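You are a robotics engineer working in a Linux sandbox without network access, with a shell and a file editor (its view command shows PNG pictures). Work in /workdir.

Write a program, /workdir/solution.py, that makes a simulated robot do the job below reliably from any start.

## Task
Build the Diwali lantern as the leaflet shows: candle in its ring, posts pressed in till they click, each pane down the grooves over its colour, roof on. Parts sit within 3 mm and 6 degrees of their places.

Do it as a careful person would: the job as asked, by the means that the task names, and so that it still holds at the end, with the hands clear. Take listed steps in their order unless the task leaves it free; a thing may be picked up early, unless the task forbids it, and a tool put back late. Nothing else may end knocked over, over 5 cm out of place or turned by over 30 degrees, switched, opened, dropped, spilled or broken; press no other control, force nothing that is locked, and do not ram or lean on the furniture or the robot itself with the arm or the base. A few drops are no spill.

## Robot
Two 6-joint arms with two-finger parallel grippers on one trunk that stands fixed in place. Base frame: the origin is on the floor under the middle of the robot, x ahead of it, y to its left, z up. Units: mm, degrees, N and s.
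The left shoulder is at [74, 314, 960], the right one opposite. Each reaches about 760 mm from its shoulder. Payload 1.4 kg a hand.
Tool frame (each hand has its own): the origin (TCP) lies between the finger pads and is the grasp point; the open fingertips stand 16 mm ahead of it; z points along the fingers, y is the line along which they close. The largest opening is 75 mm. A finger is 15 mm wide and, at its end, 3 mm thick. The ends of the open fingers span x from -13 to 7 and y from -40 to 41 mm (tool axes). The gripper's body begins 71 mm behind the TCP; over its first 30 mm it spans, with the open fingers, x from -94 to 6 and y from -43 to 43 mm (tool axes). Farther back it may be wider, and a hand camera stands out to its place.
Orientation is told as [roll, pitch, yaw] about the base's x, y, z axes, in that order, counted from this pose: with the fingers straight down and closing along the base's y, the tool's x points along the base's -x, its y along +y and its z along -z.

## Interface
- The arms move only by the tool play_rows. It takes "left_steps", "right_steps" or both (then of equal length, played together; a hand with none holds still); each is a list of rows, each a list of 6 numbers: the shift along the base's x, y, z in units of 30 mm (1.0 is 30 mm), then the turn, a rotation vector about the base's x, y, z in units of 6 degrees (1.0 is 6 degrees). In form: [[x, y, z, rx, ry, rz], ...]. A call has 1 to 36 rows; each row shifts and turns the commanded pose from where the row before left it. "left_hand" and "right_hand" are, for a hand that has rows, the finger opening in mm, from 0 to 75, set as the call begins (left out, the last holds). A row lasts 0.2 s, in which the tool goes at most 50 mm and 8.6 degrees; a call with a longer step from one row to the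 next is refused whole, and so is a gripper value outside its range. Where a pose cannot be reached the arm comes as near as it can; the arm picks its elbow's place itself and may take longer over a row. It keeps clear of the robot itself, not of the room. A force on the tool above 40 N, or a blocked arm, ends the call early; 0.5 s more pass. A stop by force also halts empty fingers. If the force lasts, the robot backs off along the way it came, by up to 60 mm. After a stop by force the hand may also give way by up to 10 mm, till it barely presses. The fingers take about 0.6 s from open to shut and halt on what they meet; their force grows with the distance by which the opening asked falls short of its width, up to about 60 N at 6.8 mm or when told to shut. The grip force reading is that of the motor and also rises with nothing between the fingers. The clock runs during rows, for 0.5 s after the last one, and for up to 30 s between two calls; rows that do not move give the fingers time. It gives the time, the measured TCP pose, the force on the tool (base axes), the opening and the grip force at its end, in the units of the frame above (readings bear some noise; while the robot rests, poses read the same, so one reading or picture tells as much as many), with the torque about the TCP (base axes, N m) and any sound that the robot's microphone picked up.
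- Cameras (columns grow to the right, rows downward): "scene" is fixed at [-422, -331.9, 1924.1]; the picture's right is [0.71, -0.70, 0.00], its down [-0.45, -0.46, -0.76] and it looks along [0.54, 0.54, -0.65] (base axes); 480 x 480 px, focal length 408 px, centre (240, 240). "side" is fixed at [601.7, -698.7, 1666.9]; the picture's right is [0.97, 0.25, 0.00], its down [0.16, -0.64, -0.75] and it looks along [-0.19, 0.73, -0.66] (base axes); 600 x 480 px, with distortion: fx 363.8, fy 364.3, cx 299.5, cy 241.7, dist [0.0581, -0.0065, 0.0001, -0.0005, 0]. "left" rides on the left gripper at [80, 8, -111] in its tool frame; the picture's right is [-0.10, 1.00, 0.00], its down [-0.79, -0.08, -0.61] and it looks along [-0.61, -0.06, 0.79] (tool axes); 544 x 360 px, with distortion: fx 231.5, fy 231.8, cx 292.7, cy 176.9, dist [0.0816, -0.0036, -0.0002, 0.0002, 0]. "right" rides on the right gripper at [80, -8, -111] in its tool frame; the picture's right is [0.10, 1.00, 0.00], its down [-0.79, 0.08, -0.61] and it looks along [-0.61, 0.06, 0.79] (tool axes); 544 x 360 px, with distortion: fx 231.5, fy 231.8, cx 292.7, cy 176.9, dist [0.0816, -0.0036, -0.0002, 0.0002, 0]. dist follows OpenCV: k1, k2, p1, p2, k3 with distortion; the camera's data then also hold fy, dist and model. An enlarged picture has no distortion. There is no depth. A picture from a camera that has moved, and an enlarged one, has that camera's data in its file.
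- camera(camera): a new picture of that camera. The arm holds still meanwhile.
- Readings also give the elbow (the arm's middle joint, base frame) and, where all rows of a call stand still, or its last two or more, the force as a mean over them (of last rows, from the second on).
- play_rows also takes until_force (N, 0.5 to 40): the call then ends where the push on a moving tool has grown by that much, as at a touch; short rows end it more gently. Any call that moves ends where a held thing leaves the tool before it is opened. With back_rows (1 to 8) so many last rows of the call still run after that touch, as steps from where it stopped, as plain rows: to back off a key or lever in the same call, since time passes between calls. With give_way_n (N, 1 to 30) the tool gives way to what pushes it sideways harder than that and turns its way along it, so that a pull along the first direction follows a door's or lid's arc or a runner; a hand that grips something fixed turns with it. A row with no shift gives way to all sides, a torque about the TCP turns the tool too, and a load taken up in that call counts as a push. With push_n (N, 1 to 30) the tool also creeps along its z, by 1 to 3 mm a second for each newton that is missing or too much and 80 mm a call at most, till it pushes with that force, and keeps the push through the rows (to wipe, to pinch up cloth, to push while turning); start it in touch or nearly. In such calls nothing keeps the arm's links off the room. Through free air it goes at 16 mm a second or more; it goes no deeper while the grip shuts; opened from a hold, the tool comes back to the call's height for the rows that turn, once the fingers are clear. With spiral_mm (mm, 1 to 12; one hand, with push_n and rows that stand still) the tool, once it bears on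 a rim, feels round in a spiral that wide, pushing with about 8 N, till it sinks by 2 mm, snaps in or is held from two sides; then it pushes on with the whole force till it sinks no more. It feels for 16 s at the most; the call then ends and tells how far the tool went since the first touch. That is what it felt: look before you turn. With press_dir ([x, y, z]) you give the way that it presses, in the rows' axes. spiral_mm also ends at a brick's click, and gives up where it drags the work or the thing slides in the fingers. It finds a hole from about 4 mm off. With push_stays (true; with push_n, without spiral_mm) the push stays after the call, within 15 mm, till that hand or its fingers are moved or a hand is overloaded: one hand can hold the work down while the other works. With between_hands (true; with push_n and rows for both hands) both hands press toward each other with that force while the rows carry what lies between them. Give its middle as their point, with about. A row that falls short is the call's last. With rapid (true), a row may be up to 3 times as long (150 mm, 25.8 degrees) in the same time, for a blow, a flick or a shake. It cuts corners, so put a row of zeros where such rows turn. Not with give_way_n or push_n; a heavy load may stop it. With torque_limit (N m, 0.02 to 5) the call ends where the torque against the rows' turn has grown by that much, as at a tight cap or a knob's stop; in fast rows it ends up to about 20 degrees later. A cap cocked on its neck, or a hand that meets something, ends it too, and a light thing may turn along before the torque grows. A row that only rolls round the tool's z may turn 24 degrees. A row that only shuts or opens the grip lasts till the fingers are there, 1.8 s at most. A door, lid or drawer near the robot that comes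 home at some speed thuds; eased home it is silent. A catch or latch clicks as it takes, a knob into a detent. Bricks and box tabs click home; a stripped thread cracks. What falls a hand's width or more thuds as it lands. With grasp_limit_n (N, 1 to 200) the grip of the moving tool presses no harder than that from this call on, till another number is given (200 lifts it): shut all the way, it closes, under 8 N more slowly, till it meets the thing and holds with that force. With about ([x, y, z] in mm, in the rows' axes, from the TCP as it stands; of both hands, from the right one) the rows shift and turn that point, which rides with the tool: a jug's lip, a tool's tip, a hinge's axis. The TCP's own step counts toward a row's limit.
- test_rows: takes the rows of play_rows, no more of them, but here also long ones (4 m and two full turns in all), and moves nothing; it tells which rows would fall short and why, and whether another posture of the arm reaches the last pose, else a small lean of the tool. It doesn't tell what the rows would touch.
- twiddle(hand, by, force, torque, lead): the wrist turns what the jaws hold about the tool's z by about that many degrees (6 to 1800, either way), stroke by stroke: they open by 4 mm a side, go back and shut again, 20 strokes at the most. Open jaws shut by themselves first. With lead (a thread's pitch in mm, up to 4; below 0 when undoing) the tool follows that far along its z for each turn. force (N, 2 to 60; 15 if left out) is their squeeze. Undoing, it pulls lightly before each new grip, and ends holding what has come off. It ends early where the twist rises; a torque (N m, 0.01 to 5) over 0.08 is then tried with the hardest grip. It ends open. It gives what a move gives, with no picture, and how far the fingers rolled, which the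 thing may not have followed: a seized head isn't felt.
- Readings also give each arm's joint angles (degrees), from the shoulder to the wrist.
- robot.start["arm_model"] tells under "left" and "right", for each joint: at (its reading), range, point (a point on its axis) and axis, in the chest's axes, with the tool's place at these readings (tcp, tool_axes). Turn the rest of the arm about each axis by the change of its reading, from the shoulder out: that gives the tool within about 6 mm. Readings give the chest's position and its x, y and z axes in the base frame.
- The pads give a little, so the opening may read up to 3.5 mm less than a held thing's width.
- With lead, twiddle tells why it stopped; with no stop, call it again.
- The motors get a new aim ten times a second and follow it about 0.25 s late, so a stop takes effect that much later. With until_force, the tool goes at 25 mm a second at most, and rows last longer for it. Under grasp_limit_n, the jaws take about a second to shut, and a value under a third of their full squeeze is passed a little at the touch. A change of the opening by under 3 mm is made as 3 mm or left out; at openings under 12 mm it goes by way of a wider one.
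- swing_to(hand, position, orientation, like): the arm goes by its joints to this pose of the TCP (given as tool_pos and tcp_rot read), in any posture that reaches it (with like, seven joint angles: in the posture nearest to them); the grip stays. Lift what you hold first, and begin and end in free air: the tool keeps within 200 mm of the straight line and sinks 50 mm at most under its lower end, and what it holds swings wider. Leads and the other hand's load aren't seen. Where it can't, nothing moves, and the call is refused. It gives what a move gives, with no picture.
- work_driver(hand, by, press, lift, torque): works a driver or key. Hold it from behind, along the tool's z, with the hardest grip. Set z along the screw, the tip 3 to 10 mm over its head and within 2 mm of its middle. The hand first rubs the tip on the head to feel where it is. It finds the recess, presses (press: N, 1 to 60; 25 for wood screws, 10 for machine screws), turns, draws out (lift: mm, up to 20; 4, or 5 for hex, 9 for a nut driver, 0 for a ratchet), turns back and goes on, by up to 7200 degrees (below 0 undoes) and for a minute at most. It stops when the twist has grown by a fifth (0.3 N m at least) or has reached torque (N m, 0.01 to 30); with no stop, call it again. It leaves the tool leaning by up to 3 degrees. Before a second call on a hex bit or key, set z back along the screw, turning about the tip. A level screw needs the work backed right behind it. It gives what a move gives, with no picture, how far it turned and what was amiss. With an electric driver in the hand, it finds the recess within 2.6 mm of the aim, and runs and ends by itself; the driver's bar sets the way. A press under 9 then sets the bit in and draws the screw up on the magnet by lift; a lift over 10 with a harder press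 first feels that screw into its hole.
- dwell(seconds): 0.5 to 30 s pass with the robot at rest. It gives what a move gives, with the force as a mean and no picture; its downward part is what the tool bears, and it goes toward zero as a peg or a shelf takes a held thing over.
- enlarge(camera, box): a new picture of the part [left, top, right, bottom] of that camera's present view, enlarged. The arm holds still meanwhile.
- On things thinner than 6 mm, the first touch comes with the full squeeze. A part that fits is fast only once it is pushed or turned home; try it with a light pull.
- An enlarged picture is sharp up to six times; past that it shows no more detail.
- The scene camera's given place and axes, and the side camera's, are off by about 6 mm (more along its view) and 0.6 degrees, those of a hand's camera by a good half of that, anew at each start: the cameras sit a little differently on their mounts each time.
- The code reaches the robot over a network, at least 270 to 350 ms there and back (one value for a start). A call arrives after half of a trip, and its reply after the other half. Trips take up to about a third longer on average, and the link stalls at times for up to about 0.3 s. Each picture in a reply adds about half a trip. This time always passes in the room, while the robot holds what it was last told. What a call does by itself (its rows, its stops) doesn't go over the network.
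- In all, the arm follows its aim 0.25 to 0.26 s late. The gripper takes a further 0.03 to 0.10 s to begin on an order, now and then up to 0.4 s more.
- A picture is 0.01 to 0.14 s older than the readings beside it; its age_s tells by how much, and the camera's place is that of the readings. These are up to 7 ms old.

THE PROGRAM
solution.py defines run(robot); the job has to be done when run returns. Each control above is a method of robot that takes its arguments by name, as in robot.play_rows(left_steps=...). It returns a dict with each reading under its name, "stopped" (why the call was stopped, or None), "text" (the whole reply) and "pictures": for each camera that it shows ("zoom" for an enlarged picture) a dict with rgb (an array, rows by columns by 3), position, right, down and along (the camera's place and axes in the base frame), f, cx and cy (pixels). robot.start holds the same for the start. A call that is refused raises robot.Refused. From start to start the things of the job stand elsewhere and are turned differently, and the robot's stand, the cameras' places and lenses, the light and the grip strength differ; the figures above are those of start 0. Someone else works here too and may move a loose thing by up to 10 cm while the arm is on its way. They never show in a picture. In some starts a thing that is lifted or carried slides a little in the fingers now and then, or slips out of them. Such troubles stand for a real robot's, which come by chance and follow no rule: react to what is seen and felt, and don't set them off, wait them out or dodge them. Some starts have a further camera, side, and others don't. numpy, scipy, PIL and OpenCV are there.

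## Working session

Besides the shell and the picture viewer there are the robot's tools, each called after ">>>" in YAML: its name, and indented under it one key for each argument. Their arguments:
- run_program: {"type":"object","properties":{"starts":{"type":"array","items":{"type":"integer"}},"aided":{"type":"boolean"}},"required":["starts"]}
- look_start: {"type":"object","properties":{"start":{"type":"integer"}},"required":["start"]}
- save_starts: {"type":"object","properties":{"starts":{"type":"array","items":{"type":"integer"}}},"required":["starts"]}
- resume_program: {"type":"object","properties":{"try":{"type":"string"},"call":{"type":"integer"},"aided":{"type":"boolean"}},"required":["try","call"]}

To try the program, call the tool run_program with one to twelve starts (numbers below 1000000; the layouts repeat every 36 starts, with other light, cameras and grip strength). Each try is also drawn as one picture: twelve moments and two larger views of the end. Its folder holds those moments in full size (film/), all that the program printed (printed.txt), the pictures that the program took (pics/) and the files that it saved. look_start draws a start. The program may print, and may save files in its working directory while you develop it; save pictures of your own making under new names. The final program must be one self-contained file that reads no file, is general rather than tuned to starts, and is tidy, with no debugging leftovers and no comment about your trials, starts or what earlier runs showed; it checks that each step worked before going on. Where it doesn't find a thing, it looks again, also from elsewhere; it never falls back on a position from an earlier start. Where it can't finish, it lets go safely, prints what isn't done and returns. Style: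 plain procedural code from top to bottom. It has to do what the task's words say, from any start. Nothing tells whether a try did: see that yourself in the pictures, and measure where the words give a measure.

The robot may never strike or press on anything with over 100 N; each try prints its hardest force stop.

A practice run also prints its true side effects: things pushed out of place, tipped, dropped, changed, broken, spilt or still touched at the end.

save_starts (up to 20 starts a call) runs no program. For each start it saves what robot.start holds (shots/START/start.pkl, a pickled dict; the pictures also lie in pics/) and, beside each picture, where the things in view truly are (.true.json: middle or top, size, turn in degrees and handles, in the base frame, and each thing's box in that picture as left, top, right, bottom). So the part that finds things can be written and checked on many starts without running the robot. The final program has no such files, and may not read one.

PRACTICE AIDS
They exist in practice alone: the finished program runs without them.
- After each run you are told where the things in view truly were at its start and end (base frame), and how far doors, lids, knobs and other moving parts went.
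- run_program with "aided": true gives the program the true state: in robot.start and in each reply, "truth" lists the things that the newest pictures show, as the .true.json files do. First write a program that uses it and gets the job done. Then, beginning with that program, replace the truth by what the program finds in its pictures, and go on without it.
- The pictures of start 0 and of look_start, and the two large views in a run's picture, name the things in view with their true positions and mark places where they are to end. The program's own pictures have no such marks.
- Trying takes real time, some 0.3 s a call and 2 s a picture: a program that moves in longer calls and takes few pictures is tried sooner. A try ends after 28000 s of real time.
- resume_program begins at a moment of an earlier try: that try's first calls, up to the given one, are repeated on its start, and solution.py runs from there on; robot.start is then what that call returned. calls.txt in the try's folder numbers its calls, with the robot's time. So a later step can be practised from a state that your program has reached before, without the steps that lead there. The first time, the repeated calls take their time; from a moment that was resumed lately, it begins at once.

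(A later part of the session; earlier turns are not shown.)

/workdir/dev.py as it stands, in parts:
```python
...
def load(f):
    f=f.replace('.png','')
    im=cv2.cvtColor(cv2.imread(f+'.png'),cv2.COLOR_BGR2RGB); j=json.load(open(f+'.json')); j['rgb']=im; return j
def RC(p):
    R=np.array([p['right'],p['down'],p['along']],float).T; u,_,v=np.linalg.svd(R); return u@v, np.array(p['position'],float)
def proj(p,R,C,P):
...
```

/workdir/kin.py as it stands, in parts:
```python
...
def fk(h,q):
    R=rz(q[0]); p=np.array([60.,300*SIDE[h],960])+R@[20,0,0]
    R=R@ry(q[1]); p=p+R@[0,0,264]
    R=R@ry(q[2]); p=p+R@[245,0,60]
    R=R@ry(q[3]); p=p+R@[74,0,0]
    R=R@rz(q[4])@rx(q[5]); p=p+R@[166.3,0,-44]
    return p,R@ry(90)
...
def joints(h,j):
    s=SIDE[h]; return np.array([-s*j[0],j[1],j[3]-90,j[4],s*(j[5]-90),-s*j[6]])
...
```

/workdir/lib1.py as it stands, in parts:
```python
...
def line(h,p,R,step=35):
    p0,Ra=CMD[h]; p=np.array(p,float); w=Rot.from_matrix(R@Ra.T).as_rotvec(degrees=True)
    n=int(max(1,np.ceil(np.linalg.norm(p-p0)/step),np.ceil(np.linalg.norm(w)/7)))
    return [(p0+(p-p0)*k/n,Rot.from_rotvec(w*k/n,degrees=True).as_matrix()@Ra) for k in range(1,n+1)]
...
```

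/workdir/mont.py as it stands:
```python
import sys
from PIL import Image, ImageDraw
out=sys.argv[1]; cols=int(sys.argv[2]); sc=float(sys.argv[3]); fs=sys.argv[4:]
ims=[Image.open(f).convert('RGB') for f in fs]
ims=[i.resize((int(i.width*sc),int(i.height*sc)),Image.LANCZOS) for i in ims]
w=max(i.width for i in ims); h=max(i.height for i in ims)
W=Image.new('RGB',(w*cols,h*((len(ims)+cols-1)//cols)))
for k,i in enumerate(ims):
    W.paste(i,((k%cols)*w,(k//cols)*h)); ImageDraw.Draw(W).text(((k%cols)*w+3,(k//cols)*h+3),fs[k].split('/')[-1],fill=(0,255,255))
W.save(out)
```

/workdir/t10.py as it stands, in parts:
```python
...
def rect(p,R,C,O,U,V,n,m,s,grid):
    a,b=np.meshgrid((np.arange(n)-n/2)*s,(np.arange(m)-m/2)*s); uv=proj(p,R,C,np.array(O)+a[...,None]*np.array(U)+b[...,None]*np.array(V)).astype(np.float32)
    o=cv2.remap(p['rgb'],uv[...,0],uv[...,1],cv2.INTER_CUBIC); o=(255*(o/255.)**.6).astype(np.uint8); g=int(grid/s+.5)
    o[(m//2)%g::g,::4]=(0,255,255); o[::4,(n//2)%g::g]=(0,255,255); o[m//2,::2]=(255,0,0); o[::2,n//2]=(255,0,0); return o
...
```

View /workdir/v/a.png

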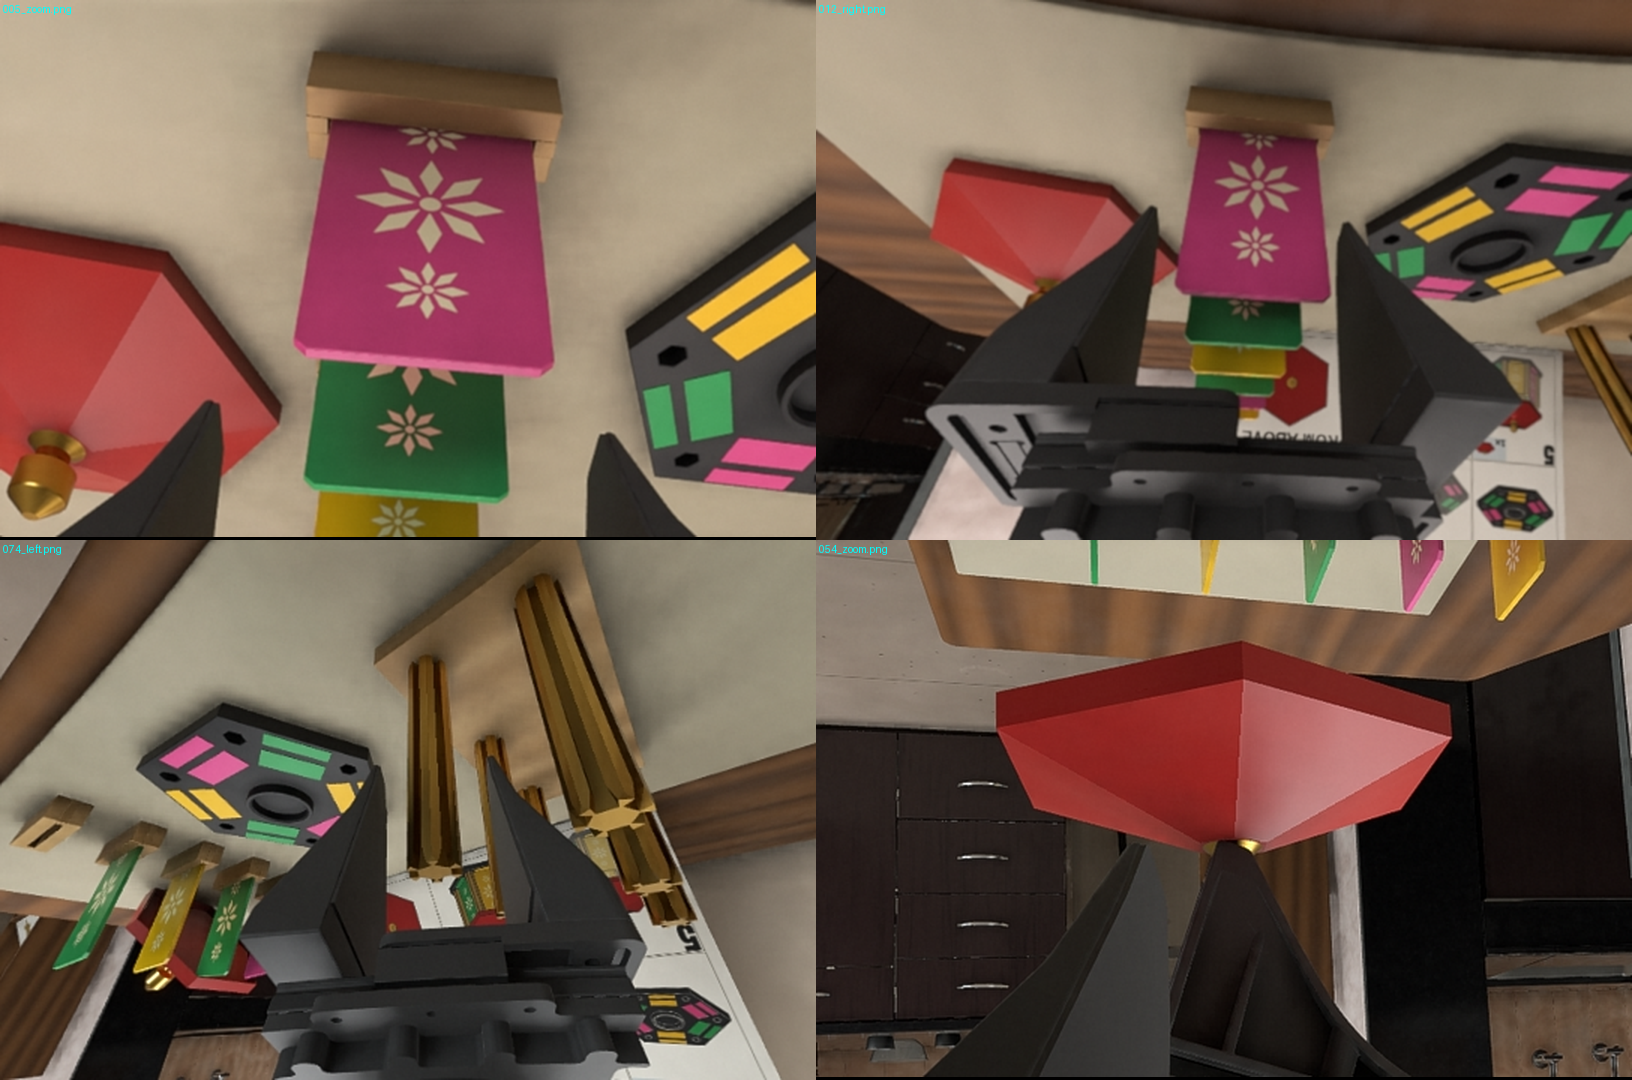

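```bash
mkdir -p /workdir/src && cd /workdir/src && cat > a_geom.py <<'E'
"""Builds the Diwali lantern: candle, six posts, six panes, roof.

Lengths are in mm and angles in degrees. A pose is a 4 x 4 matrix. Parts are measured by
fitting their edges to the hand cameras' pictures, always beside the place they go to.
"""
import itertools

import cv2
import numpy as np
from scipy.optimize import least_squares
from scipy.spatial import ConvexHull
from scipy.spatial.transform import Rotation

inv = np.linalg.inv
norm = np.linalg.norm


# ---------------------------------------------------------------- poses

def shift(x, y, z):
    T = np.eye(4)
    T[:3, 3] = x, y, z
    return T


def turn(axis, angle):
    i, j = {"x": (1, 2), "y": (2, 0), "z": (0, 1)}[axis]
    T = np.eye(4)
    T[i, i] = T[j, j] = np.cos(np.radians(angle))
    T[j, i] = np.sin(np.radians(angle))
    T[i, j] = -T[j, i]
    return T


def pose_of(x):
    """Pose(s) from [shift, rotation vector]."""
    x = np.asarray(x, float)
    T = np.zeros(x.shape[:-1] + (4, 4))
    T[..., :3, :3] = Rotation.from_rotvec(x[..., 3:], degrees=True).as_matrix()
    T[..., :3, 3] = x[..., :3]
    T[..., 3, 3] = 1
    return T


def difference(A, B):
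    """The shift and the turn, in base axes, that take pose A to pose B."""
    spin = Rotation.from_matrix(B[:3, :3] @ A[:3, :3].T).as_rotvec(degrees=True)
    return np.r_[B[:3, 3] - A[:3, 3], spin]


def apply(T, points):
    return np.asarray(points, float) @ T[:3, :3].T + T[:3, 3]


def yaw_of(T):
    return np.degrees(np.arctan2(T[1, 0], T[0, 0]))


def lean_of(T):
    return np.degrees(np.arccos(np.clip(T[2, 2], -1, 1)))


def standing(x, y, z, yaw=0):
    return shift(x, y, z) @ turn("z", yaw)


def wrap(angle, period=360):
    return (angle + period / 2) % period - period / 2


E
cat > c_vision.py <<'E'
# ---------------------------------------------------------------- edge models

def make_model(solids=(), prints=(), spacing=2.0):
    """Edge samples of convex solids (corner lists) and of flat printed outlines (corners, normal)."""
    edges, hulls = [], []
    for corners in solids:
        hull = ConvexHull(corners)
        hulls.append(np.unique(hull.equations.round(4), axis=0))
        for face, (ends, others) in enumerate(zip(hull.simplices, hull.neighbors)):
            for k, other in enumerate(others):
                n1, n2 = hull.equations[face, :3], hull.equations[other, :3]
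                if other > face and n1 @ n2 < 0.9995:
                    edges.append((hull.points[ends[k - 1]], hull.points[ends[k - 2]], n1, n2, n1 @ n2 < 0.93))
    for corners, normal in prints:
        edges += [(a, b, normal, normal, True) for a, b in zip(corners, np.roll(corners, 1, 0))]
    rows = []
    for a, b, n1, n2, crisp in edges:
        length = norm(b - a)
        count = int(np.ceil(length / spacing / max(1, (length / 12) ** 0.5)))
        if length > 1.2:
            rows += [np.r_[a + (b - a) * (k + 0.5) / count, (b - a) / length, n1, n2, crisp] for k in range(count)]
    corners = np.vstack(list(solids) + [c for c, _ in prints])
    middle = (corners.min(0) + corners.max(0)) / 2
    return {"samples": np.array(rows), "hulls": hulls, "middle": middle, "reach": norm(corners - middle, axis=1).max()}


def hidden(model, T, eye, points):
    """Which points the model, at pose T, hides from the eye."""
    back = inv(T)
    eye, points = apply(back, eye), apply(back, points)
    rays = eye - points
    rays /= norm(rays, axis=1)[:, None]
    covered = np.zeros(len(points), bool)
    near = np.flatnonzero(norm(np.cross(model["middle"] - points, rays), axis=1) < model["reach"])
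    for planes in model["hulls"]:
        height = points[near] @ planes[:, :3].T + planes[:, 3] + 0.03
        rate = rays[near] @ planes[:, :3].T + 1e-9
        enter = np.where(rate < 0, -height / rate, 0).max(1)
        leave = np.where(rate > 0, -height / rate, 1e9).min(1)
        covered[near] |= leave > np.maximum(enter, 0) + 0.1
    return covered


def project(view, points):
    c = (points - view["pose"][:3, 3]) @ view["pose"][:3, :3]
    return c[..., :2] / np.maximum(c[..., 2:], 1) * view["f"] + view["centre"]


def in_picture(view, uv, margin=3):
    return ((uv > margin) & (uv < np.array(view["rgb"].shape[1::-1]) - 1 - margin)).all(-1)


def visible(view, model, T, others):
    """The model's edge samples that this view can show: points and directions in the model's frame."""
    s = model["samples"]
    eye = view["pose"][:3, 3]
    rays = apply(inv(T), eye) - s[:, :3]
    rays /= norm(rays, axis=1)[:, None]
    f1, f2 = (rays * s[:, 6:9]).sum(1), (rays * s[:, 9:12]).sum(1)
    drawn = np.where(s[:, 12] > 0, np.maximum(f1, f2) > 0.08, f1 * f2 < 0)
    s = s[drawn & in_picture(view, project(view, apply(T, s[:, :3])))]
    for blocker, pose in [(model, T)] + list(others) + [(m, view["pose"] @ P) for m, P in view["hand"]]:
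        s = s[~hidden(blocker, pose, eye, apply(T, s[:, :3]))]
    return s[:, :3], s[:, 3:6]


def outline(view, T, points, directions):
    """Pixels and pixel normals of edge samples."""
    uv = project(view, apply(T, points))
    along = project(view, apply(T, points + 0.1 * directions)) - uv
    along /= norm(along, axis=1)[:, None] + 1e-9
    return uv, np.c_[-along[:, 1], along[:, 0]]


def sample(image, uv):
    flat = uv.reshape(len(uv), -1, 2).astype(np.float32)
    values = cv2.remap(image, flat, None, cv2.INTER_LINEAR, borderMode=cv2.BORDER_CONSTANT)
    return values.reshape(uv.shape[:-1] + image.shape[2:])


def add_edges(view):
    """Stores the picture's colour gradients and its edge directions (doubled angle, 0 to 1 long)."""
    logs = np.log(view["rgb"].astype(np.float32) + 20)
    opponent = logs @ np.float32([[0.33, 0.8, 0.4], [0.33, -0.8, 0.4], [0.33, 0, -0.8]])
    opponent = cv2.GaussianBlur(opponent, (0, 0), 0.9)
    gx, gy = cv2.Sobel(opponent, -1, 1, 0) / 8, cv2.Sobel(opponent, -1, 0, 1) / 8
    xx, yy, xy = (gx * gx).sum(2), (gy * gy).sum(2), (gx * gy).sum(2)
    power = xx + yy
    view["floor"] = max(3 * np.sqrt(np.percentile(power, 25)), 0.008)
    view["tensor"] = np.dstack([xx, xy, yy])
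    scale = cv2.dilate(power, np.ones((5, 5))) + view["floor"] ** 2 * 2
    view["field"] = np.dstack([xx - yy, 2 * xy]) / scale[..., None]


def search(views, seen, T, frame, spans, step):
    """The pose on a grid round T (spans along and about the frame's axes) that meets the most edges."""
    points = np.vstack([p for p, _ in seen])
    local = apply(inv(frame) @ T, points)
    levers = [np.sqrt((np.delete(local, k, 1) ** 2).sum(1).mean()) for k in range(3)]
    steps = np.r_[step, step, step, np.degrees(step / np.array(levers))]
    axes = [np.linspace(-s, s, 2 * int(np.ceil(s / d)) + 1) for s, d in zip(spans, steps)]
    grid = np.array(list(itertools.product(*axes)))
    poses = frame @ pose_of(grid) @ inv(frame) @ T
    score, count = np.zeros(len(grid)), 0
    for view, (points, directions) in zip(views, seen):
        if len(points) < 8:
            continue
        chosen = np.random.default_rng(0).permutation(len(points))[:250]
        points, normals = points[chosen], outline(view, T, points[chosen], directions[chosen])[1]
        doubled = np.c_[normals[:, 0] ** 2 - normals[:, 1] ** 2, 2 * normals[:, 0] * normals[:, 1]]
        pixels = view["f"] / norm(apply(T, points.mean(0)) - view["pose"][:3, 3])
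        field = cv2.GaussianBlur(view["field"], (0, 0), max(0.5, 0.4 * step * pixels))
        relative = (inv(view["pose"]) @ poses)[:, :3].astype(np.float32)
        points = np.c_[points, np.ones(len(points))].T.astype(np.float32)
        for k in range(0, len(grid), 4000):
            c = relative[k:k + 4000] @ points
            uv = np.moveaxis(c[:, :2] / np.maximum(c[:, 2:], 1), 1, 2) * view["f"] + np.float32(view["centre"])
            score[k:k + 4000] += np.einsum("gnk,nk->g", sample(field, uv), doubled)
        count += points.shape[1]
    score *= 1 - 0.1 * ((grid / (np.array(spans) + 1e-9)) ** 2).mean(1)
    return poses[score.argmax()]


def nearest_edges(view, uv, normals, radius):
    """For each sample, how far along its normal the likeliest edge lies, and how clear it is."""
    offsets = np.arange(-np.ceil(radius) - 1, np.ceil(radius) + 1.1, 0.5)
    spots = uv[:, None] + offsets[:, None] * normals[:, None]
    along = np.c_[normals[:, 1], -normals[:, 0]][:, None]
    tensor = sum(sample(view["tensor"], spots + k * along) for k in (-1.2, 0, 1.2)) / 3
    nx, ny = normals[:, :1], normals[:, 1:]
    across = tensor[..., 0] * nx * nx + 2 * tensor[..., 1] * nx * ny + tensor[..., 2] * ny * ny
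    slope = np.sqrt(np.maximum(across, 0))
    aligned = across > 0.75 * (tensor[..., 0] + tensor[..., 2])
    peak = (slope[:, 1:-1] >= slope[:, :-2]) & (slope[:, 1:-1] > slope[:, 2:]) & aligned[:, 1:-1]
    clear = peak * np.clip(slope[:, 1:-1] / view["floor"] - 0.7, 0, None)
    clear /= clear + 1.5
    best = (clear * np.exp(-(offsets[1:-1] / radius) ** 2)).argmax(1)
    rows = np.arange(len(uv))
    a, b, c = slope[rows, best], slope[rows, best + 1], slope[rows, best + 2]
    return offsets[best + 1] + 0.25 * np.clip((c - a) / (2 * b - a - c + 1e-9), -1, 1), clear[rows, best]


def fit(views, model, T, trust, spans=None, step=1.0, frame=None, others=()):
    """Fits the model to the views from pose T; trust and spans refer to the frame's six axes.

    Returns the pose, the share of its edges that the pictures show, and the pose's covariance."""
    frame = T if frame is None else frame
    seen = [visible(view, model, T, others) for view in views]
    if sum(len(p) for p, _ in seen) < 16:
        return T, 0.0, np.diag(np.square(trust))
    start = T
    if spans is not None:
        T = search(views, seen, T, frame, spans, step)
    stiffness = np.diag(1 / np.square(trust))
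    for stage, radius in enumerate((1.5 * step, step, 0.7 * step, 0.5, 0.4, 0.4)):
        if stage in (0, 3):
            seen = [visible(view, model, T, others) for view in views]
        here = T @ inv(start) @ frame
        slopes, gaps, weights, scales = [], [], [], []
        for view, (points, directions) in zip(views, seen):
            if len(points) < 4:
                continue
            uv, normals = outline(view, T, points, directions)
            pixels = view["f"] / norm(apply(T, points.mean(0)) - view["pose"][:3, 3])
            gap, clear = nearest_edges(view, uv, normals, max(radius * pixels, 1.5))
            nudged = here @ pose_of(0.01 * np.eye(6)) @ inv(here) @ T
            slopes.append(np.array([((project(view, apply(N, points)) - uv) * normals).sum(1) / 0.01 for N in nudged]).T)
            gaps.append(gap)
            weights.append(clear)
            scales.append(np.full(len(gap), max(0.45 * radius * pixels, 0.6)))
        if not gaps:
            return start, 0.0, inv(stiffness)
        J, gap, weight, scale = map(np.concatenate, (slopes, gaps, weights, scales))
        drift = difference(np.eye(4), inv(frame) @ here)
        x = np.zeros(6)
        for _ in range(6):
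            w = 0.25 * weight / (1 + ((gap - J @ x) / scale) ** 2) ** 2 / scale ** 2
            information = J.T @ (J * w[:, None]) + stiffness
            x = np.linalg.solve(information, J.T @ (w * gap) - stiffness @ drift)
        T = here @ pose_of(x) @ inv(here) @ T
    share = ((abs(gap - J @ x) < 1.6 * scale) & (weight > 0.2)).mean()
    return T, share, inv(information)


E
cd .. && cat > devlib.py <<'E'
import sys,json,pickle,glob,os
def src(*names): return ''.join(open('/workdir/src/'+n).read() for n in names)
def view_from(f):
    f=f.replace('.png',''); j=json.load(open(f+'.json')); rgb=cv2.cvtColor(cv2.imread(f+'.png'),cv2.COLOR_BGR2RGB)
    if 'dist' in j:
        K=np.array([[j['f'],0,j['cx']],[0,j['fy'],j['cy']],[0,0,1]]); K2=K.copy(); K2[1,1]=K[0,0]; rgb=cv2.undistort(rgb,K,np.array(j['dist']),None,K2)
    T=np.eye(4); u,_,v=np.linalg.svd(np.array([j['right'],j['down'],j['along']]).T); T[:3,:3]=u@v; T[:3,3]=j['position']
    V=dict(rgb=rgb,pose=T,f=j['f'],centre=np.array([j['cx'],j['cy']]),hand=[]); add_edges(V); return V
def draw(view,items,s=2,others=()):
    im=cv2.resize(view['rgb'],None,fx=s,fy=s,interpolation=cv2.INTER_CUBIC)
    for m,T,*col in items:
        p,d=visible(view,m,T,others)
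        if not len(p): continue
        uv,n=outline(view,T,p,d); g,c=nearest_edges(view,uv,n,1.5)
        for q,nn,gg,cc in zip(uv,n,g,c):
            t=np.array([nn[1],-nn[0]])*1.5/s; a,b=[tuple((((q+k*t)+.5)*s*16-8).astype(int).tolist()) for k in(-1,1)]
            cv2.line(im,a,b,col[0] if col else ((0,255,255) if abs(gg)<1 and cc>.2 else (0,0,255)),1,cv2.LINE_AA,4)
    return im
def save(f,im): cv2.imwrite(f,cv2.cvtColor(np.clip(im,0,255).astype(np.uint8),cv2.COLOR_RGB2BGR))
def tile(ims,cols,f='/workdir/v/a.png'):
    h=max(i.shape[0] for i in ims); w=max(i.shape[1] for i in ims); W=np.zeros((h*((len(ims)+cols-1)//cols),w*cols,3),np.uint8)
    for k,i in enumerate(ims): W[k//cols*h:k//cols*h+i.shape[0],k%cols*w:k%cols*w+i.shape[1]]=i
    save(f,W)
E
cat > t16.py <<'E'
exec(open('devlib.py').read()); exec(src('a_geom.py','c_vision.py'))
np.set_printoptions(precision=2,suppress=True,linewidth=200)
def pane(w=28.3,h=108,t=1.5,c=2.5):
    return make_model([np.array([(x,s*y,z) for x in(-t,t) for s in(-1,1) for y,z in((w-c,0),(w,c),(w,h-c),(w-c,h))])])
P='runs/007_start6/pics/'
V=[view_from(P+n) for n in('018_zoom','019_zoom')]
m=pane(); T=standing(346,-236,797)
T,sh,cov=fit(V[:1],m,T,[10,10,10,3,3,3],[12,12,12,0,0,0],1.5); print(T,sh)
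T,sh,cov=fit(V,m,T,[10,10,10,3,3,3],None,2); print(T,sh)
Y,Z=np.meshgrid(np.arange(-32,32,.1),np.arange(-4,112,.1)); uv=project(V[0],apply(T,np.dstack([Y*0-1.5,Y,Z])))
r=sample(V[0]['rgb'],uv); pickle.dump(r,open('v/rect.pkl','wb'))
for k in range(0,116,10): cv2.line(r,(0,40+k*10),(20,40+k*10),(0,0,255)); 
tile([draw(V[0],[(m,T)],1.5),draw(V[1],[(m,T)],1.5)],1,'v/b.png'); save('v/c.png',r)
E
python3 t16.py && python3 mont.py v/a.png 2 1 v/b.png v/c.png
```

```text
[[   1.      0.01   -0.    342.63]
 [  -0.01    1.     -0.02 -238.86]
 [   0.      0.02    1.    792.71]
 [   0.      0.      0.      1.  ]] 0.8405797101449275
[[   1.      0.02    0.01  342.13]
 [  -0.02    1.     -0.02 -238.84]
 [  -0.01    0.02    1.    793.64]
 [   0.      0.      0.      1.  ]] 0.963855421686747
```

View /workdir/v/a.png

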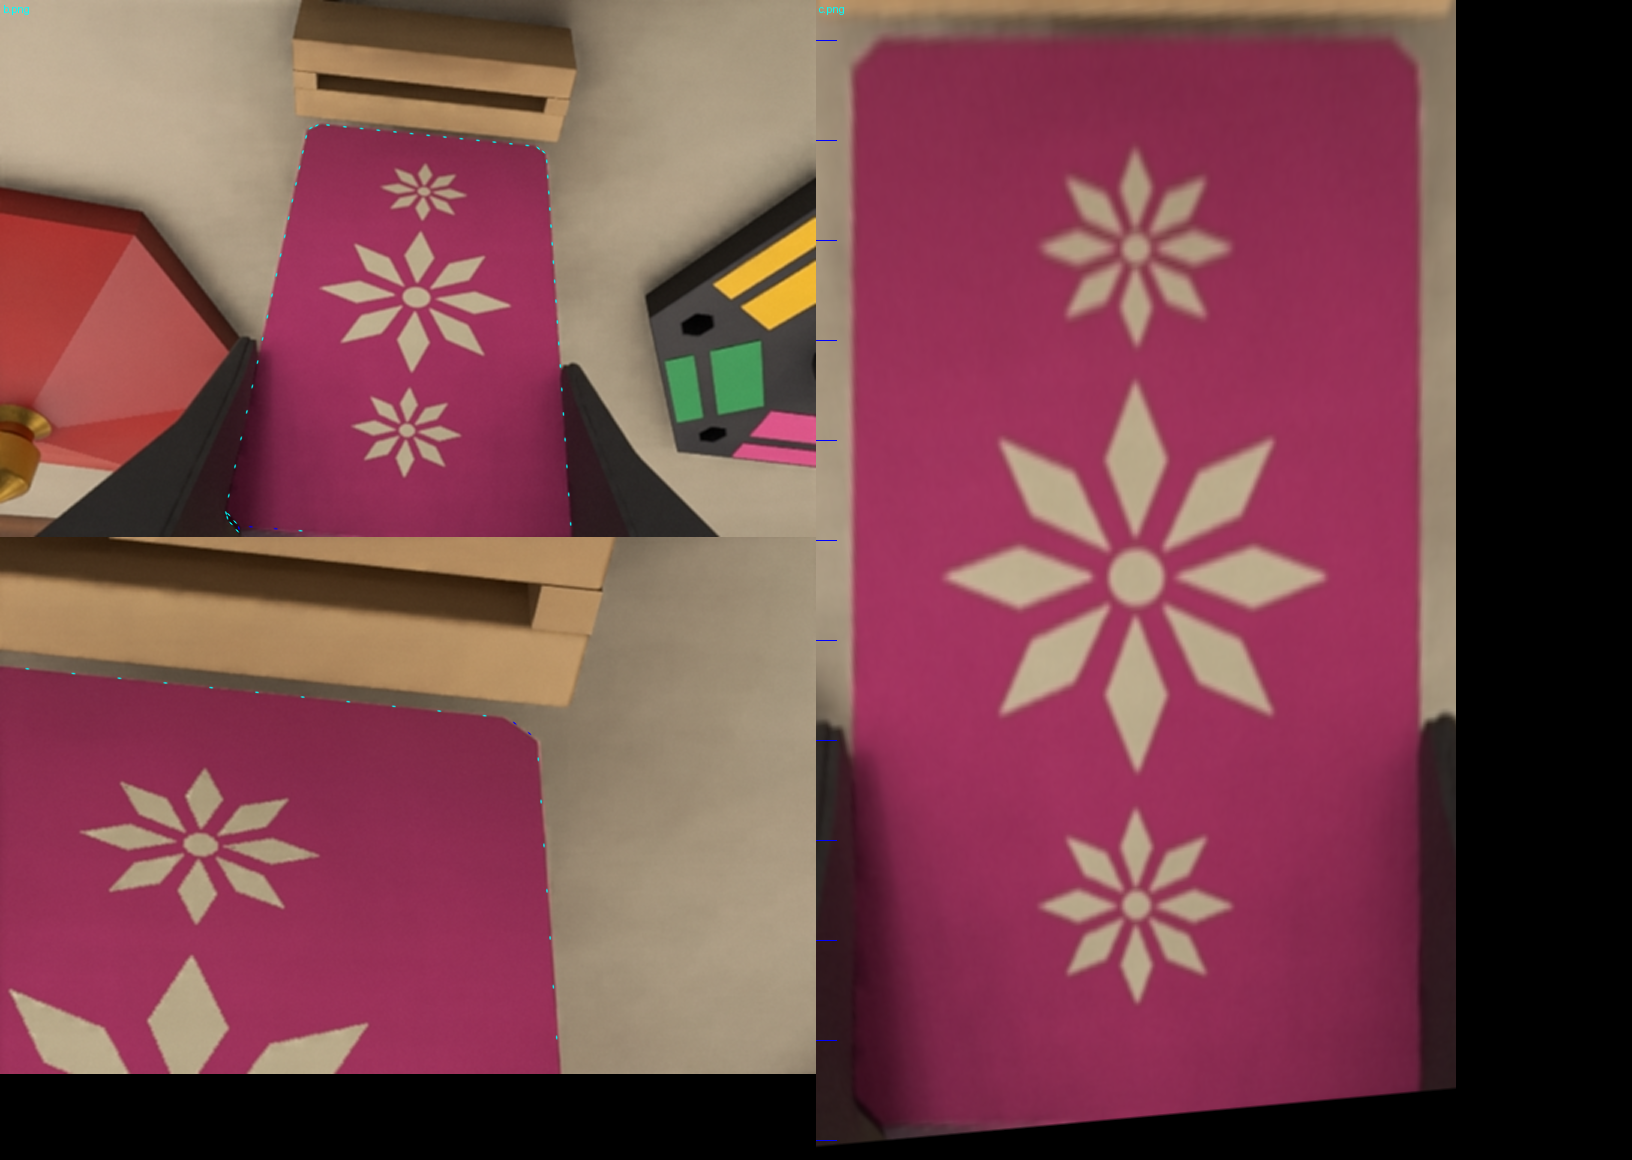

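```bash
cd /workdir/src && cat > b_arm.py <<'E'
# ---------------------------------------------------------------- arms

HANDS = {"left": 1, "right": -1}
DOWN = np.diag([-1.0, 1, -1, 1])
STIFFNESS = np.array([1.3, 1.3, 1.3, 0.24, 0.2, 0.2])       # N m per degree
FRICTION = np.array([0.2, 0.55, 0.35, 0.25, 0.25, 0.25])    # degrees by which a moving joint trails
RUN_UP = np.array([1.1, 1.8, 1.6, 1.4, 1.4, 1.4])           # degrees that surely take up friction and play
ARMS = {}


def forward(hand, q):
    return (shift(60, 300 * HANDS[hand], 960) @ turn("z", q[0]) @ shift(20, 0, 0) @ turn("y", q[1])
            @ shift(0, 0, 264) @ turn("y", q[2]) @ shift(245, 0, 60) @ turn("y", q[3]) @ shift(74, 0, 0)
            @ turn("z", q[4]) @ turn("x", q[5]) @ shift(166.3, 0, -44) @ turn("y", 90))


def inverse(hand, T):
    """Heading, shoulder, elbow, wrist pitch, yaw and roll; out of reach, the arm comes out stretched."""
    wrist = apply(T, [-44, 0, -166.3]) - [60, 300 * HANDS[hand], 960]
    heading = np.degrees(np.arctan2(wrist[1], wrist[0]))
    M = turn("z", -heading) @ T @ turn("y", -90)
    pitch, yaw = np.degrees([np.arctan2(-M[2, 0], M[0, 0]), np.arcsin(np.clip(M[1, 0], -1, 1))])
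    N = turn("z", -yaw) @ turn("y", -pitch) @ M
    x = np.hypot(wrist[0], wrist[1]) - 20 - 74 * np.cos(np.radians(pitch))
    z = wrist[2] + 74 * np.sin(np.radians(pitch))
    span = np.hypot(x, z)
    shoulder = np.arctan2(x, z) - np.arccos(np.clip((264 ** 2 + span ** 2 - 245 ** 2 - 60 ** 2) / (528 * span), -1, 1))
    forearm = np.degrees(np.arctan2(264 * np.cos(shoulder) - z, x - 264 * np.sin(shoulder)) + np.arctan2(60, 245))
    shoulder = np.degrees(shoulder)
    return np.array([heading, shoulder, forearm - shoulder, pitch - forearm, yaw, np.degrees(np.arctan2(N[2, 1], N[1, 1]))])


def joints_for(hand, T):
    return inverse(hand, T) - ARMS[hand]["offset"]


def margin(hand, T):
    """How many degrees the joints keep from the ends of their usable ranges at this pose."""
    q = joints_for(hand, T)
    return min((inverse(hand, T)[2] + 62) / 2, (q[2] + 62) / 2, 50 - q[2], q[1] + 40, *([84, 80, 110] - abs(q[3:])))


def tool(hand):
    return forward(hand, ARMS[hand]["q"] + ARMS[hand]["offset"])


def pointing(heading, tilt):
    """Fingers down, turned to a heading and tilted out along it."""
    return turn("z", heading) @ turn("y", -tilt) @ DOWN


def bearing(hand, point):
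    return np.degrees(np.arctan2(point[1] - 300 * HANDS[hand], point[0] - 60))


def pose_in(reply, hand):
    T = shift(*reply[hand + "_tool_pos"])
    T[:3, :3] = Rotation.from_euler("xyz", reply[hand + "_tcp_rot"], degrees=True).as_matrix()
    return T @ DOWN


def take_readings(reply):
    for hand, arm in ARMS.items():
        arm["q"] = inverse(hand, pose_in(reply, hand))
        arm["width"] = reply[hand + "_grip_width"]


def wake(robot):
    for hand, side in HANDS.items():
        mount = shift(80.5, 7.9 * side, -110.6) @ turn("z", 90 + 5.6 * side) @ turn("x", -37.74)
        ARMS[hand] = {"command": pose_in(robot.start, hand), "offset": np.zeros(6), "bias": np.zeros(6),
                      "sense": np.zeros(6), "mount": mount, "load": None}
    take_readings(robot.start)


def play(robot, hand, commands, stride=35, **options):
    """Sends the arm through these commanded poses. Returns the last reply, with all that was heard."""
    arm = ARMS[hand]
    rows, poses, heard = [], [arm["command"]], ""
    for T in commands:
        start, move = poses[-1], difference(poses[-1], T)
        count = int(np.ceil(max(norm(move[:3]) / stride, norm(move[3:]) / 7, 1e-3)))
        for k in range(1, count + 1):
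            rows.append((move / count / [30, 30, 30, 6, 6, 6]).tolist())
            poses.append(shift(*start[:3, 3]) @ pose_of(move * k / count) @ shift(*-start[:3, 3]) @ start)
    for k in range(0, len(rows), 36):
        reply = robot.play_rows(**{hand + "_steps": rows[k:k + 36]}, **options)
        take_readings(reply)
        arm["command"] = pose_in(reply, hand) if reply["stopped"] else poses[min(k + 36, len(rows))]
        heard += "".join(line for line in reply["text"].splitlines() if line.startswith("heard"))
        dbg("play", hand, reply)  #DBG
        if reply["stopped"]:
            break
    return dict(reply, heard=heard)


def glide(robot, hand, path, stride=35, push=0, **options):
    """Follows a path of joint angles, leading each joint by its friction; push is a downward force."""
    arm = ARMS[hand]
    last, commands = arm["q"], []
    for q in path:
        arm["sense"] = np.where(abs(q - last) > 0.15, np.sign(q - last), arm["sense"])
        last = np.where(abs(q - last) > 0.15, q, last)
        lead = arm["bias"] + arm["sense"] * FRICTION
        if push:
            rise = [forward(hand, q + d)[2, 3] - forward(hand, q)[2, 3] for d in 0.01 * np.eye(6)]
            lead = lead - push * np.degrees(rise) / 10 / STIFFNESS
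        commands.append(forward(hand, q + lead))
    return play(robot, hand, commands, stride, **options)


def straight(hand, A, B, stride):
    """Joint angles along the straight way from pose A to pose B."""
    move = difference(A, B)
    count = int(np.ceil(max(norm(move[:3]) / stride, norm(move[3:]) / 6, 1e-3)))
    at, back = shift(*A[:3, 3]), shift(*-A[:3, 3])
    return [joints_for(hand, at @ pose_of(move * k / count) @ back @ A) for k in range(1, count + 1)]


def move(robot, hand, poses, stride=32, **options):
    """Straight moves through these poses, with a short halt at each corner."""
    path, last = [], tool(hand)
    for T in poses:
        path += path[-1:] + straight(hand, last, T, stride)
        last = T
    return glide(robot, hand, path, 45, **options)


def land(robot, hand, T, drop=12, free=True, **options):
    """Comes straight down on T by drop, after a run-up that moves each joint the same way every time.

    In free air, what the arm misses by teaches it how far to lead its joints."""
    arm = ARMS[hand]
    goal = joints_for(hand, T)
    fall = goal - joints_for(hand, shift(0, 0, drop) @ T)
    still = abs(fall) < np.minimum(1.0, 12 / drop)
    fall[still] = 0
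    top = goal - fall * (1 + 10 / drop) - still * RUN_UP
    count = int(np.ceil(drop / 7))
    path = [top, top, (top + goal - fall) / 2] + [goal - fall * (1 - k / count) for k in range(count + 1)] + [goal]
    reply = glide(robot, hand, path, 25, **options)
    if free and not reply["stopped"]:
        arm["bias"] += np.clip(0.5 * (goal - arm["q"]), -0.5, 0.5)
    return reply


def set_fingers(robot, hand, opening, **options):
    return play(robot, hand, [ARMS[hand]["command"]] * 5, **{hand + "_hand": opening}, **options)


E
cat > d_models.py <<'E'
# ---------------------------------------------------------------- the kit

def ring(radius, z, count, start=0.0):
    a = np.radians(start + np.arange(count) * 360 / count)
    return np.c_[radius * np.cos(a), radius * np.sin(a), np.full(count, z)]


def around(points):
    """Six copies, 60 degrees apart."""
    return [apply(turn("z", 60 * k), points) for k in range(6)]


def mirrored(points):
    return np.array([(x, s * y, z) for x, y, z in points for s in (1, -1)], float)


def base_model():
    """Origin in the middle of the top face; side k faces 60 k degrees."""
    marks = [np.array([(a, -19.65, 0), (b, -19.65, 0), (b, 19.65, 0), (a, 19.65, 0)]) for a, b in ((39.55, 56.39), (61.99, 72.01))]
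    return make_model([np.vstack([ring(85.5, 0, 6, 30), ring(85.5, -14, 6, 30)])],
                      [(m, (0, 0, 1)) for mark in marks for m in around(mark)], 1.6)


def post_model(ridge=10.4, lip=9.84, groove=1.8, floor=5.7, flare=5.0, tip=9.8, tip_half=1.85, length=112.0):
    """Origin where the peg meets the body; grooves face 0, 60, ... degrees."""
    walls = [apply(turn("z", -30), (r, groove, 0))[:2] for r in (floor, lip)]
    section = [(ridge, 0)] + [tuple(p) for p in walls]
    rib = mirrored([(x, y, z) for x, y in section for z in (0, length - flare)]
                   + [(tip, tip_half, length), (floor / 0.866 - 0.3, 0.3, length)])
    core = np.vstack([ring(floor / 0.866, z, 6, 30) for z in (0, length)])
    peg = np.vstack([ring(5.6, 0, 6), ring(5.6, -8.5, 6), ring(4.2, -10, 6)])
    return make_model([core, peg] + around(apply(turn("z", 30), rib)))


def pane_model(half=28.3, across=19.3, up=19.8, apart=33.0):
    """Origin in the middle of the lower edge; the faces look along x."""
    sheet = mirrored([(x, y, z) for x in (-1.5, 1.5) for y, z in ((half - 3, 0), (half, 3), (half, 105), (half - 3, 108))])
    petal = np.array([(0, 0.2, 0), (0, 0.58, 0.16), (0, 1, 0), (0, 0.58, -0.16)])
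    return make_model([sheet], [(apply(turn("x", 45 * k), petal) * (0, size * across, size * up) + (1.5 * face, 0, z), (face, 0, 0))
                                for size, z in ((0.5, 54 - apart), (1, 54), (0.5, 54 + apart)) for k in range(8) for face in (1, -1)], 4)


def roof_model(corner=86.5, skirt=12.0, peak=47.0, flat=12.0):
    """Origin in the middle of the lower rim; sides face as the base's do."""
    cover = np.vstack([ring(corner, 0, 6, 30), ring(corner, skirt, 6, 30), ring(flat, peak, 6, 30)])
    knob = np.vstack([ring(10.5, 53, 16), ring(10.5, 66, 16), ring(3, 74, 16)])
    return make_model([cover, knob])


def candle_model(radius=19.0, height=42.0):
    """Origin in the middle of the foot."""
    return make_model([np.vstack([ring(radius, 0, 32), ring(radius, height, 32)])])


BASE, POST, PANE, ROOF, CANDLE = base_model(), post_model(), pane_model(), roof_model(), candle_model()
FINGER = make_model([np.array([(x, y, 16) for x in (-4, 3) for y in (0, 2.5)] + [(x, y, -57) for x in (-58, 11) for y in (0, 24)], float)])
PALM = make_model([mirrored([(x, 50, z) for x in (-94, 14) for z in (-60, -170)])])
FLIP = np.diag([1.0, -1, 1, 1])


def gripper(hand):
    """The hand's solids, with their poses in the tool frame."""
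    half = shift(0, ARMS[hand]["width"] / 2, 0)
    return [(FINGER, half), (FINGER, FLIP @ half), (PALM, np.eye(4))]


def look(robot, hand, points=None, pad=8):
    """An undistorted picture from the hand's camera, zoomed in on these points if any are given."""
    arm = ARMS[hand]
    pose = tool(hand) @ arm["mount"]
    box = np.array([0, 0, 544, 360.0])
    if points is not None:
        c = apply(inv(pose), points)
        ray = c[:, :2] / np.maximum(c[:, 2:], 20)
        uv = np.clip(ray * (1 + 0.08 * (ray ** 2).sum(1)[:, None]) * 231.5 + (292.7, 176.9), 0, box[2:])
        half = box[2:] / 2 * np.clip(((np.ptp(uv, axis=0) + 2 * pad) / box[2:]).max(), 1 / 6, 1)
        middle = np.clip((uv.min(0) + uv.max(0)) / 2, half, box[2:] - half)
        box = np.r_[middle - half, middle + half]
    picture = robot.enlarge(camera=hand, box=box.round().astype(int).tolist())["pictures"]["zoom"]
    view = {"rgb": np.asarray(picture["rgb"], np.uint8), "pose": pose, "f": picture["f"], "q": arm["q"].copy(),
            "centre": np.array([picture["cx"], picture["cy"]]),
            "hand": [(model, inv(arm["mount"]) @ T) for model, T in gripper(hand)]}
    add_edges(view)
    dbg("look", hand, view)  #DBG
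    return view


def viewpoint(hand, target, heading, tilt, distance, roll=0):
    """The tool pose from which the camera sees the target at this distance, clear of the fingers."""
    T = turn("z", heading) @ turn("x", roll) @ pointing(0, tilt)
    return shift(*(target - apply(T @ ARMS[hand]["mount"], np.array([0, -0.37, 0.93]) * distance))) @ T


E
cat > z_dbg.py <<'E'


LOG = []
def dbg(kind, *a):
    if kind == 'play':
        h, r = a; LOG.append(dict(kind=kind, h=h, cmd=ARMS[h]['command'].copy(), tool=tool(h), r={k: v for k, v in r.items() if k != 'pictures'}))
    elif kind == 'look':
        h, v = a; v['id'] = sum(l['kind'] == 'look' for l in LOG)
        LOG.append(dict(kind=kind, h=h, width=ARMS[h]['width'], mount=ARMS[h]['mount'].copy(), **{k: np.copy(v[k]) for k in ('pose', 'f', 'q', 'centre', 'id')}))
    else:
        LOG.append(dict(kind=kind, a=a))
E
cd .. && cat > p1.py <<'E'
def things(r,n): return sorted([t for t in r['truth'] if n in t['name']],key=lambda t:t['centre'])
def run(robot):
  import pickle
  try:
    wake(robot); st=robot.start; dbg('truth',st['truth'])
    b=np.array(things(st,'base')[0]['centre'][:2]+[767.])
    for h,s in HANDS.items():
        for x,y,psi,th in ((290,360,0,0),(370,250,0,5),(290,130,-15,0)):
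            move(robot,h,[shift(x,y*s,1005)@pointing(psi*s,th)]); dbg('tag','survey'); look(robot,h)
        dbg('tag','finger'); look(robot,h,apply(tool(h),[(0,50,20),(0,-50,20),(0,0,-15)]))
        C=[viewpoint(h,b,bearing(h,b)+d,th,dist,roll) for d in(-35,0,35) for th in(5,20,35) for dist in (300,360) for roll in(-12,12)]
        C=[T for T in C if margin(h,T)>2 and T[2,3]>945 and T[0,3]>230]; Q=np.array([inverse(h,T) for T in C]); pick=[int(np.argmax(norm(Q-Q.mean(0),axis=1)))]
        while len(pick)<5: pick.append(int(np.argmax(np.min([norm(Q-Q[k],axis=1) for k in pick],0))))
        for k in sorted(pick,key=lambda k:Q[k,5]):
            move(robot,h,[C[k]]); dbg('tag','calib'); look(robot,h,b+ring(90,0,8))
        if h=='left':
            c=np.array(things(st,'candle')[0]['centre'][:2]+[753.]); a=bearing(h,c)
            for T in (viewpoint(h,c,a+15,20,300),shift(*c)@shift(0,0,100)@pointing(a+15,10)):
                move(robot,h,[shift(0,0,960-T[2,3])@T,T]); dbg('tag','candle'); look(robot,h,np.vstack([c+ring(30,0,6),c+ring(30,62,6)]))
            move(robot,h,[shift(0,0,110)@T])
            p=np.array(things(st,'post')[1]['centre'][:2]+[767.]); T=shift(*p)@shift(0,0,145)@pointing(-30,20)
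            move(robot,h,[shift(0,0,40)@T,T]); dbg('tag','post'); look(robot,h,np.vstack([p+ring(15,10,6),p+ring(15,112,6)])); dbg('tag','posttop'); look(robot,h,p+ring(15,108,6))
        else:
            c=np.array(things(st,'roof')[0]['centre'][:2]+[753.]); a=bearing(h,c)
            for T in (viewpoint(h,c,a,20,330),viewpoint(h,c,a-40,35,330)):
                move(robot,h,[T]); dbg('tag','roof'); look(robot,h,np.vstack([c+ring(90,0,8),c+ring(10,74,6)]))
            p=np.array(things(st,'pane')[0]['centre'][:2]+[753.]); T=shift(*p)@shift(0,0,145)@pointing(0,20)
            move(robot,h,[shift(0,0,40)@T,T]); dbg('tag','pane'); look(robot,h,p+mirrored([(0,35,0),(0,35,110)]))
        move(robot,h,[shift(0,0,1000-tool(h)[2,3])@tool(h),shift(260,400*s,1000)@pointing(0,0)])
  finally:
    pickle.dump(LOG,open('log.pkl','wb'))
E
cat src/a_geom.py src/b_arm.py src/c_vision.py src/d_models.py p1.py src/z_dbg.py > solution.py; python3 -c "
exec(open('solution.py').read())
import kin
q=np.array([-20,20,-10,60,10,30.]); print(inverse('left',forward('left',q)),forward('left',q),kin.fk('left',q))
print(shift(80.5, 7.9 , -110.6) @ turn('z', 90 + 5.6 ) @ turn('x', -37.74))
for m in (BASE,POST,PANE,ROOF,CANDLE): print(len(m['samples']))
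"; df -h /workdir | tail -1
```

```text
[-20.  20. -10.  60.  10.  30.] [[-6.24212356e-01  6.84876928e-01  3.75902285e-01  4.58989781e+02]
 [ 7.51199978e-01  6.58328919e-01  4.79752880e-02  2.08566825e+02]
 [-2.14610177e-01  3.12324556e-01 -9.25416578e-01  9.91746635e+02]
 [ 0.00000000e+00  0.00000000e+00  0.00000000e+00  1.00000000e+00]] (array([458.98978124, 208.5668252 , 991.74663482]), array([[-0.62421236,  0.68487693,  0.37590229],
       [ 0.75119998,  0.65832892,  0.04797529],
       [-0.21461018,  0.31232456, -0.92541658]]))
[[-9.75828998e-02 -7.87022259e-01 -6.09158060e-01  8.05000000e+01]
 [ 9.95227400e-01 -7.71682072e-02 -5.97284700e-02  7.90000000e+00]
 [ 0.00000000e+00 -6.12079269e-01  7.90796414e-01 -1.10600000e+02]
 [ 0.00000000e+00  0.00000000e+00  0.00000000e+00  1.00000000e+00]]
834
1110
488
677
512
/dev/vda        252G  1.8G   80G   3% /
```

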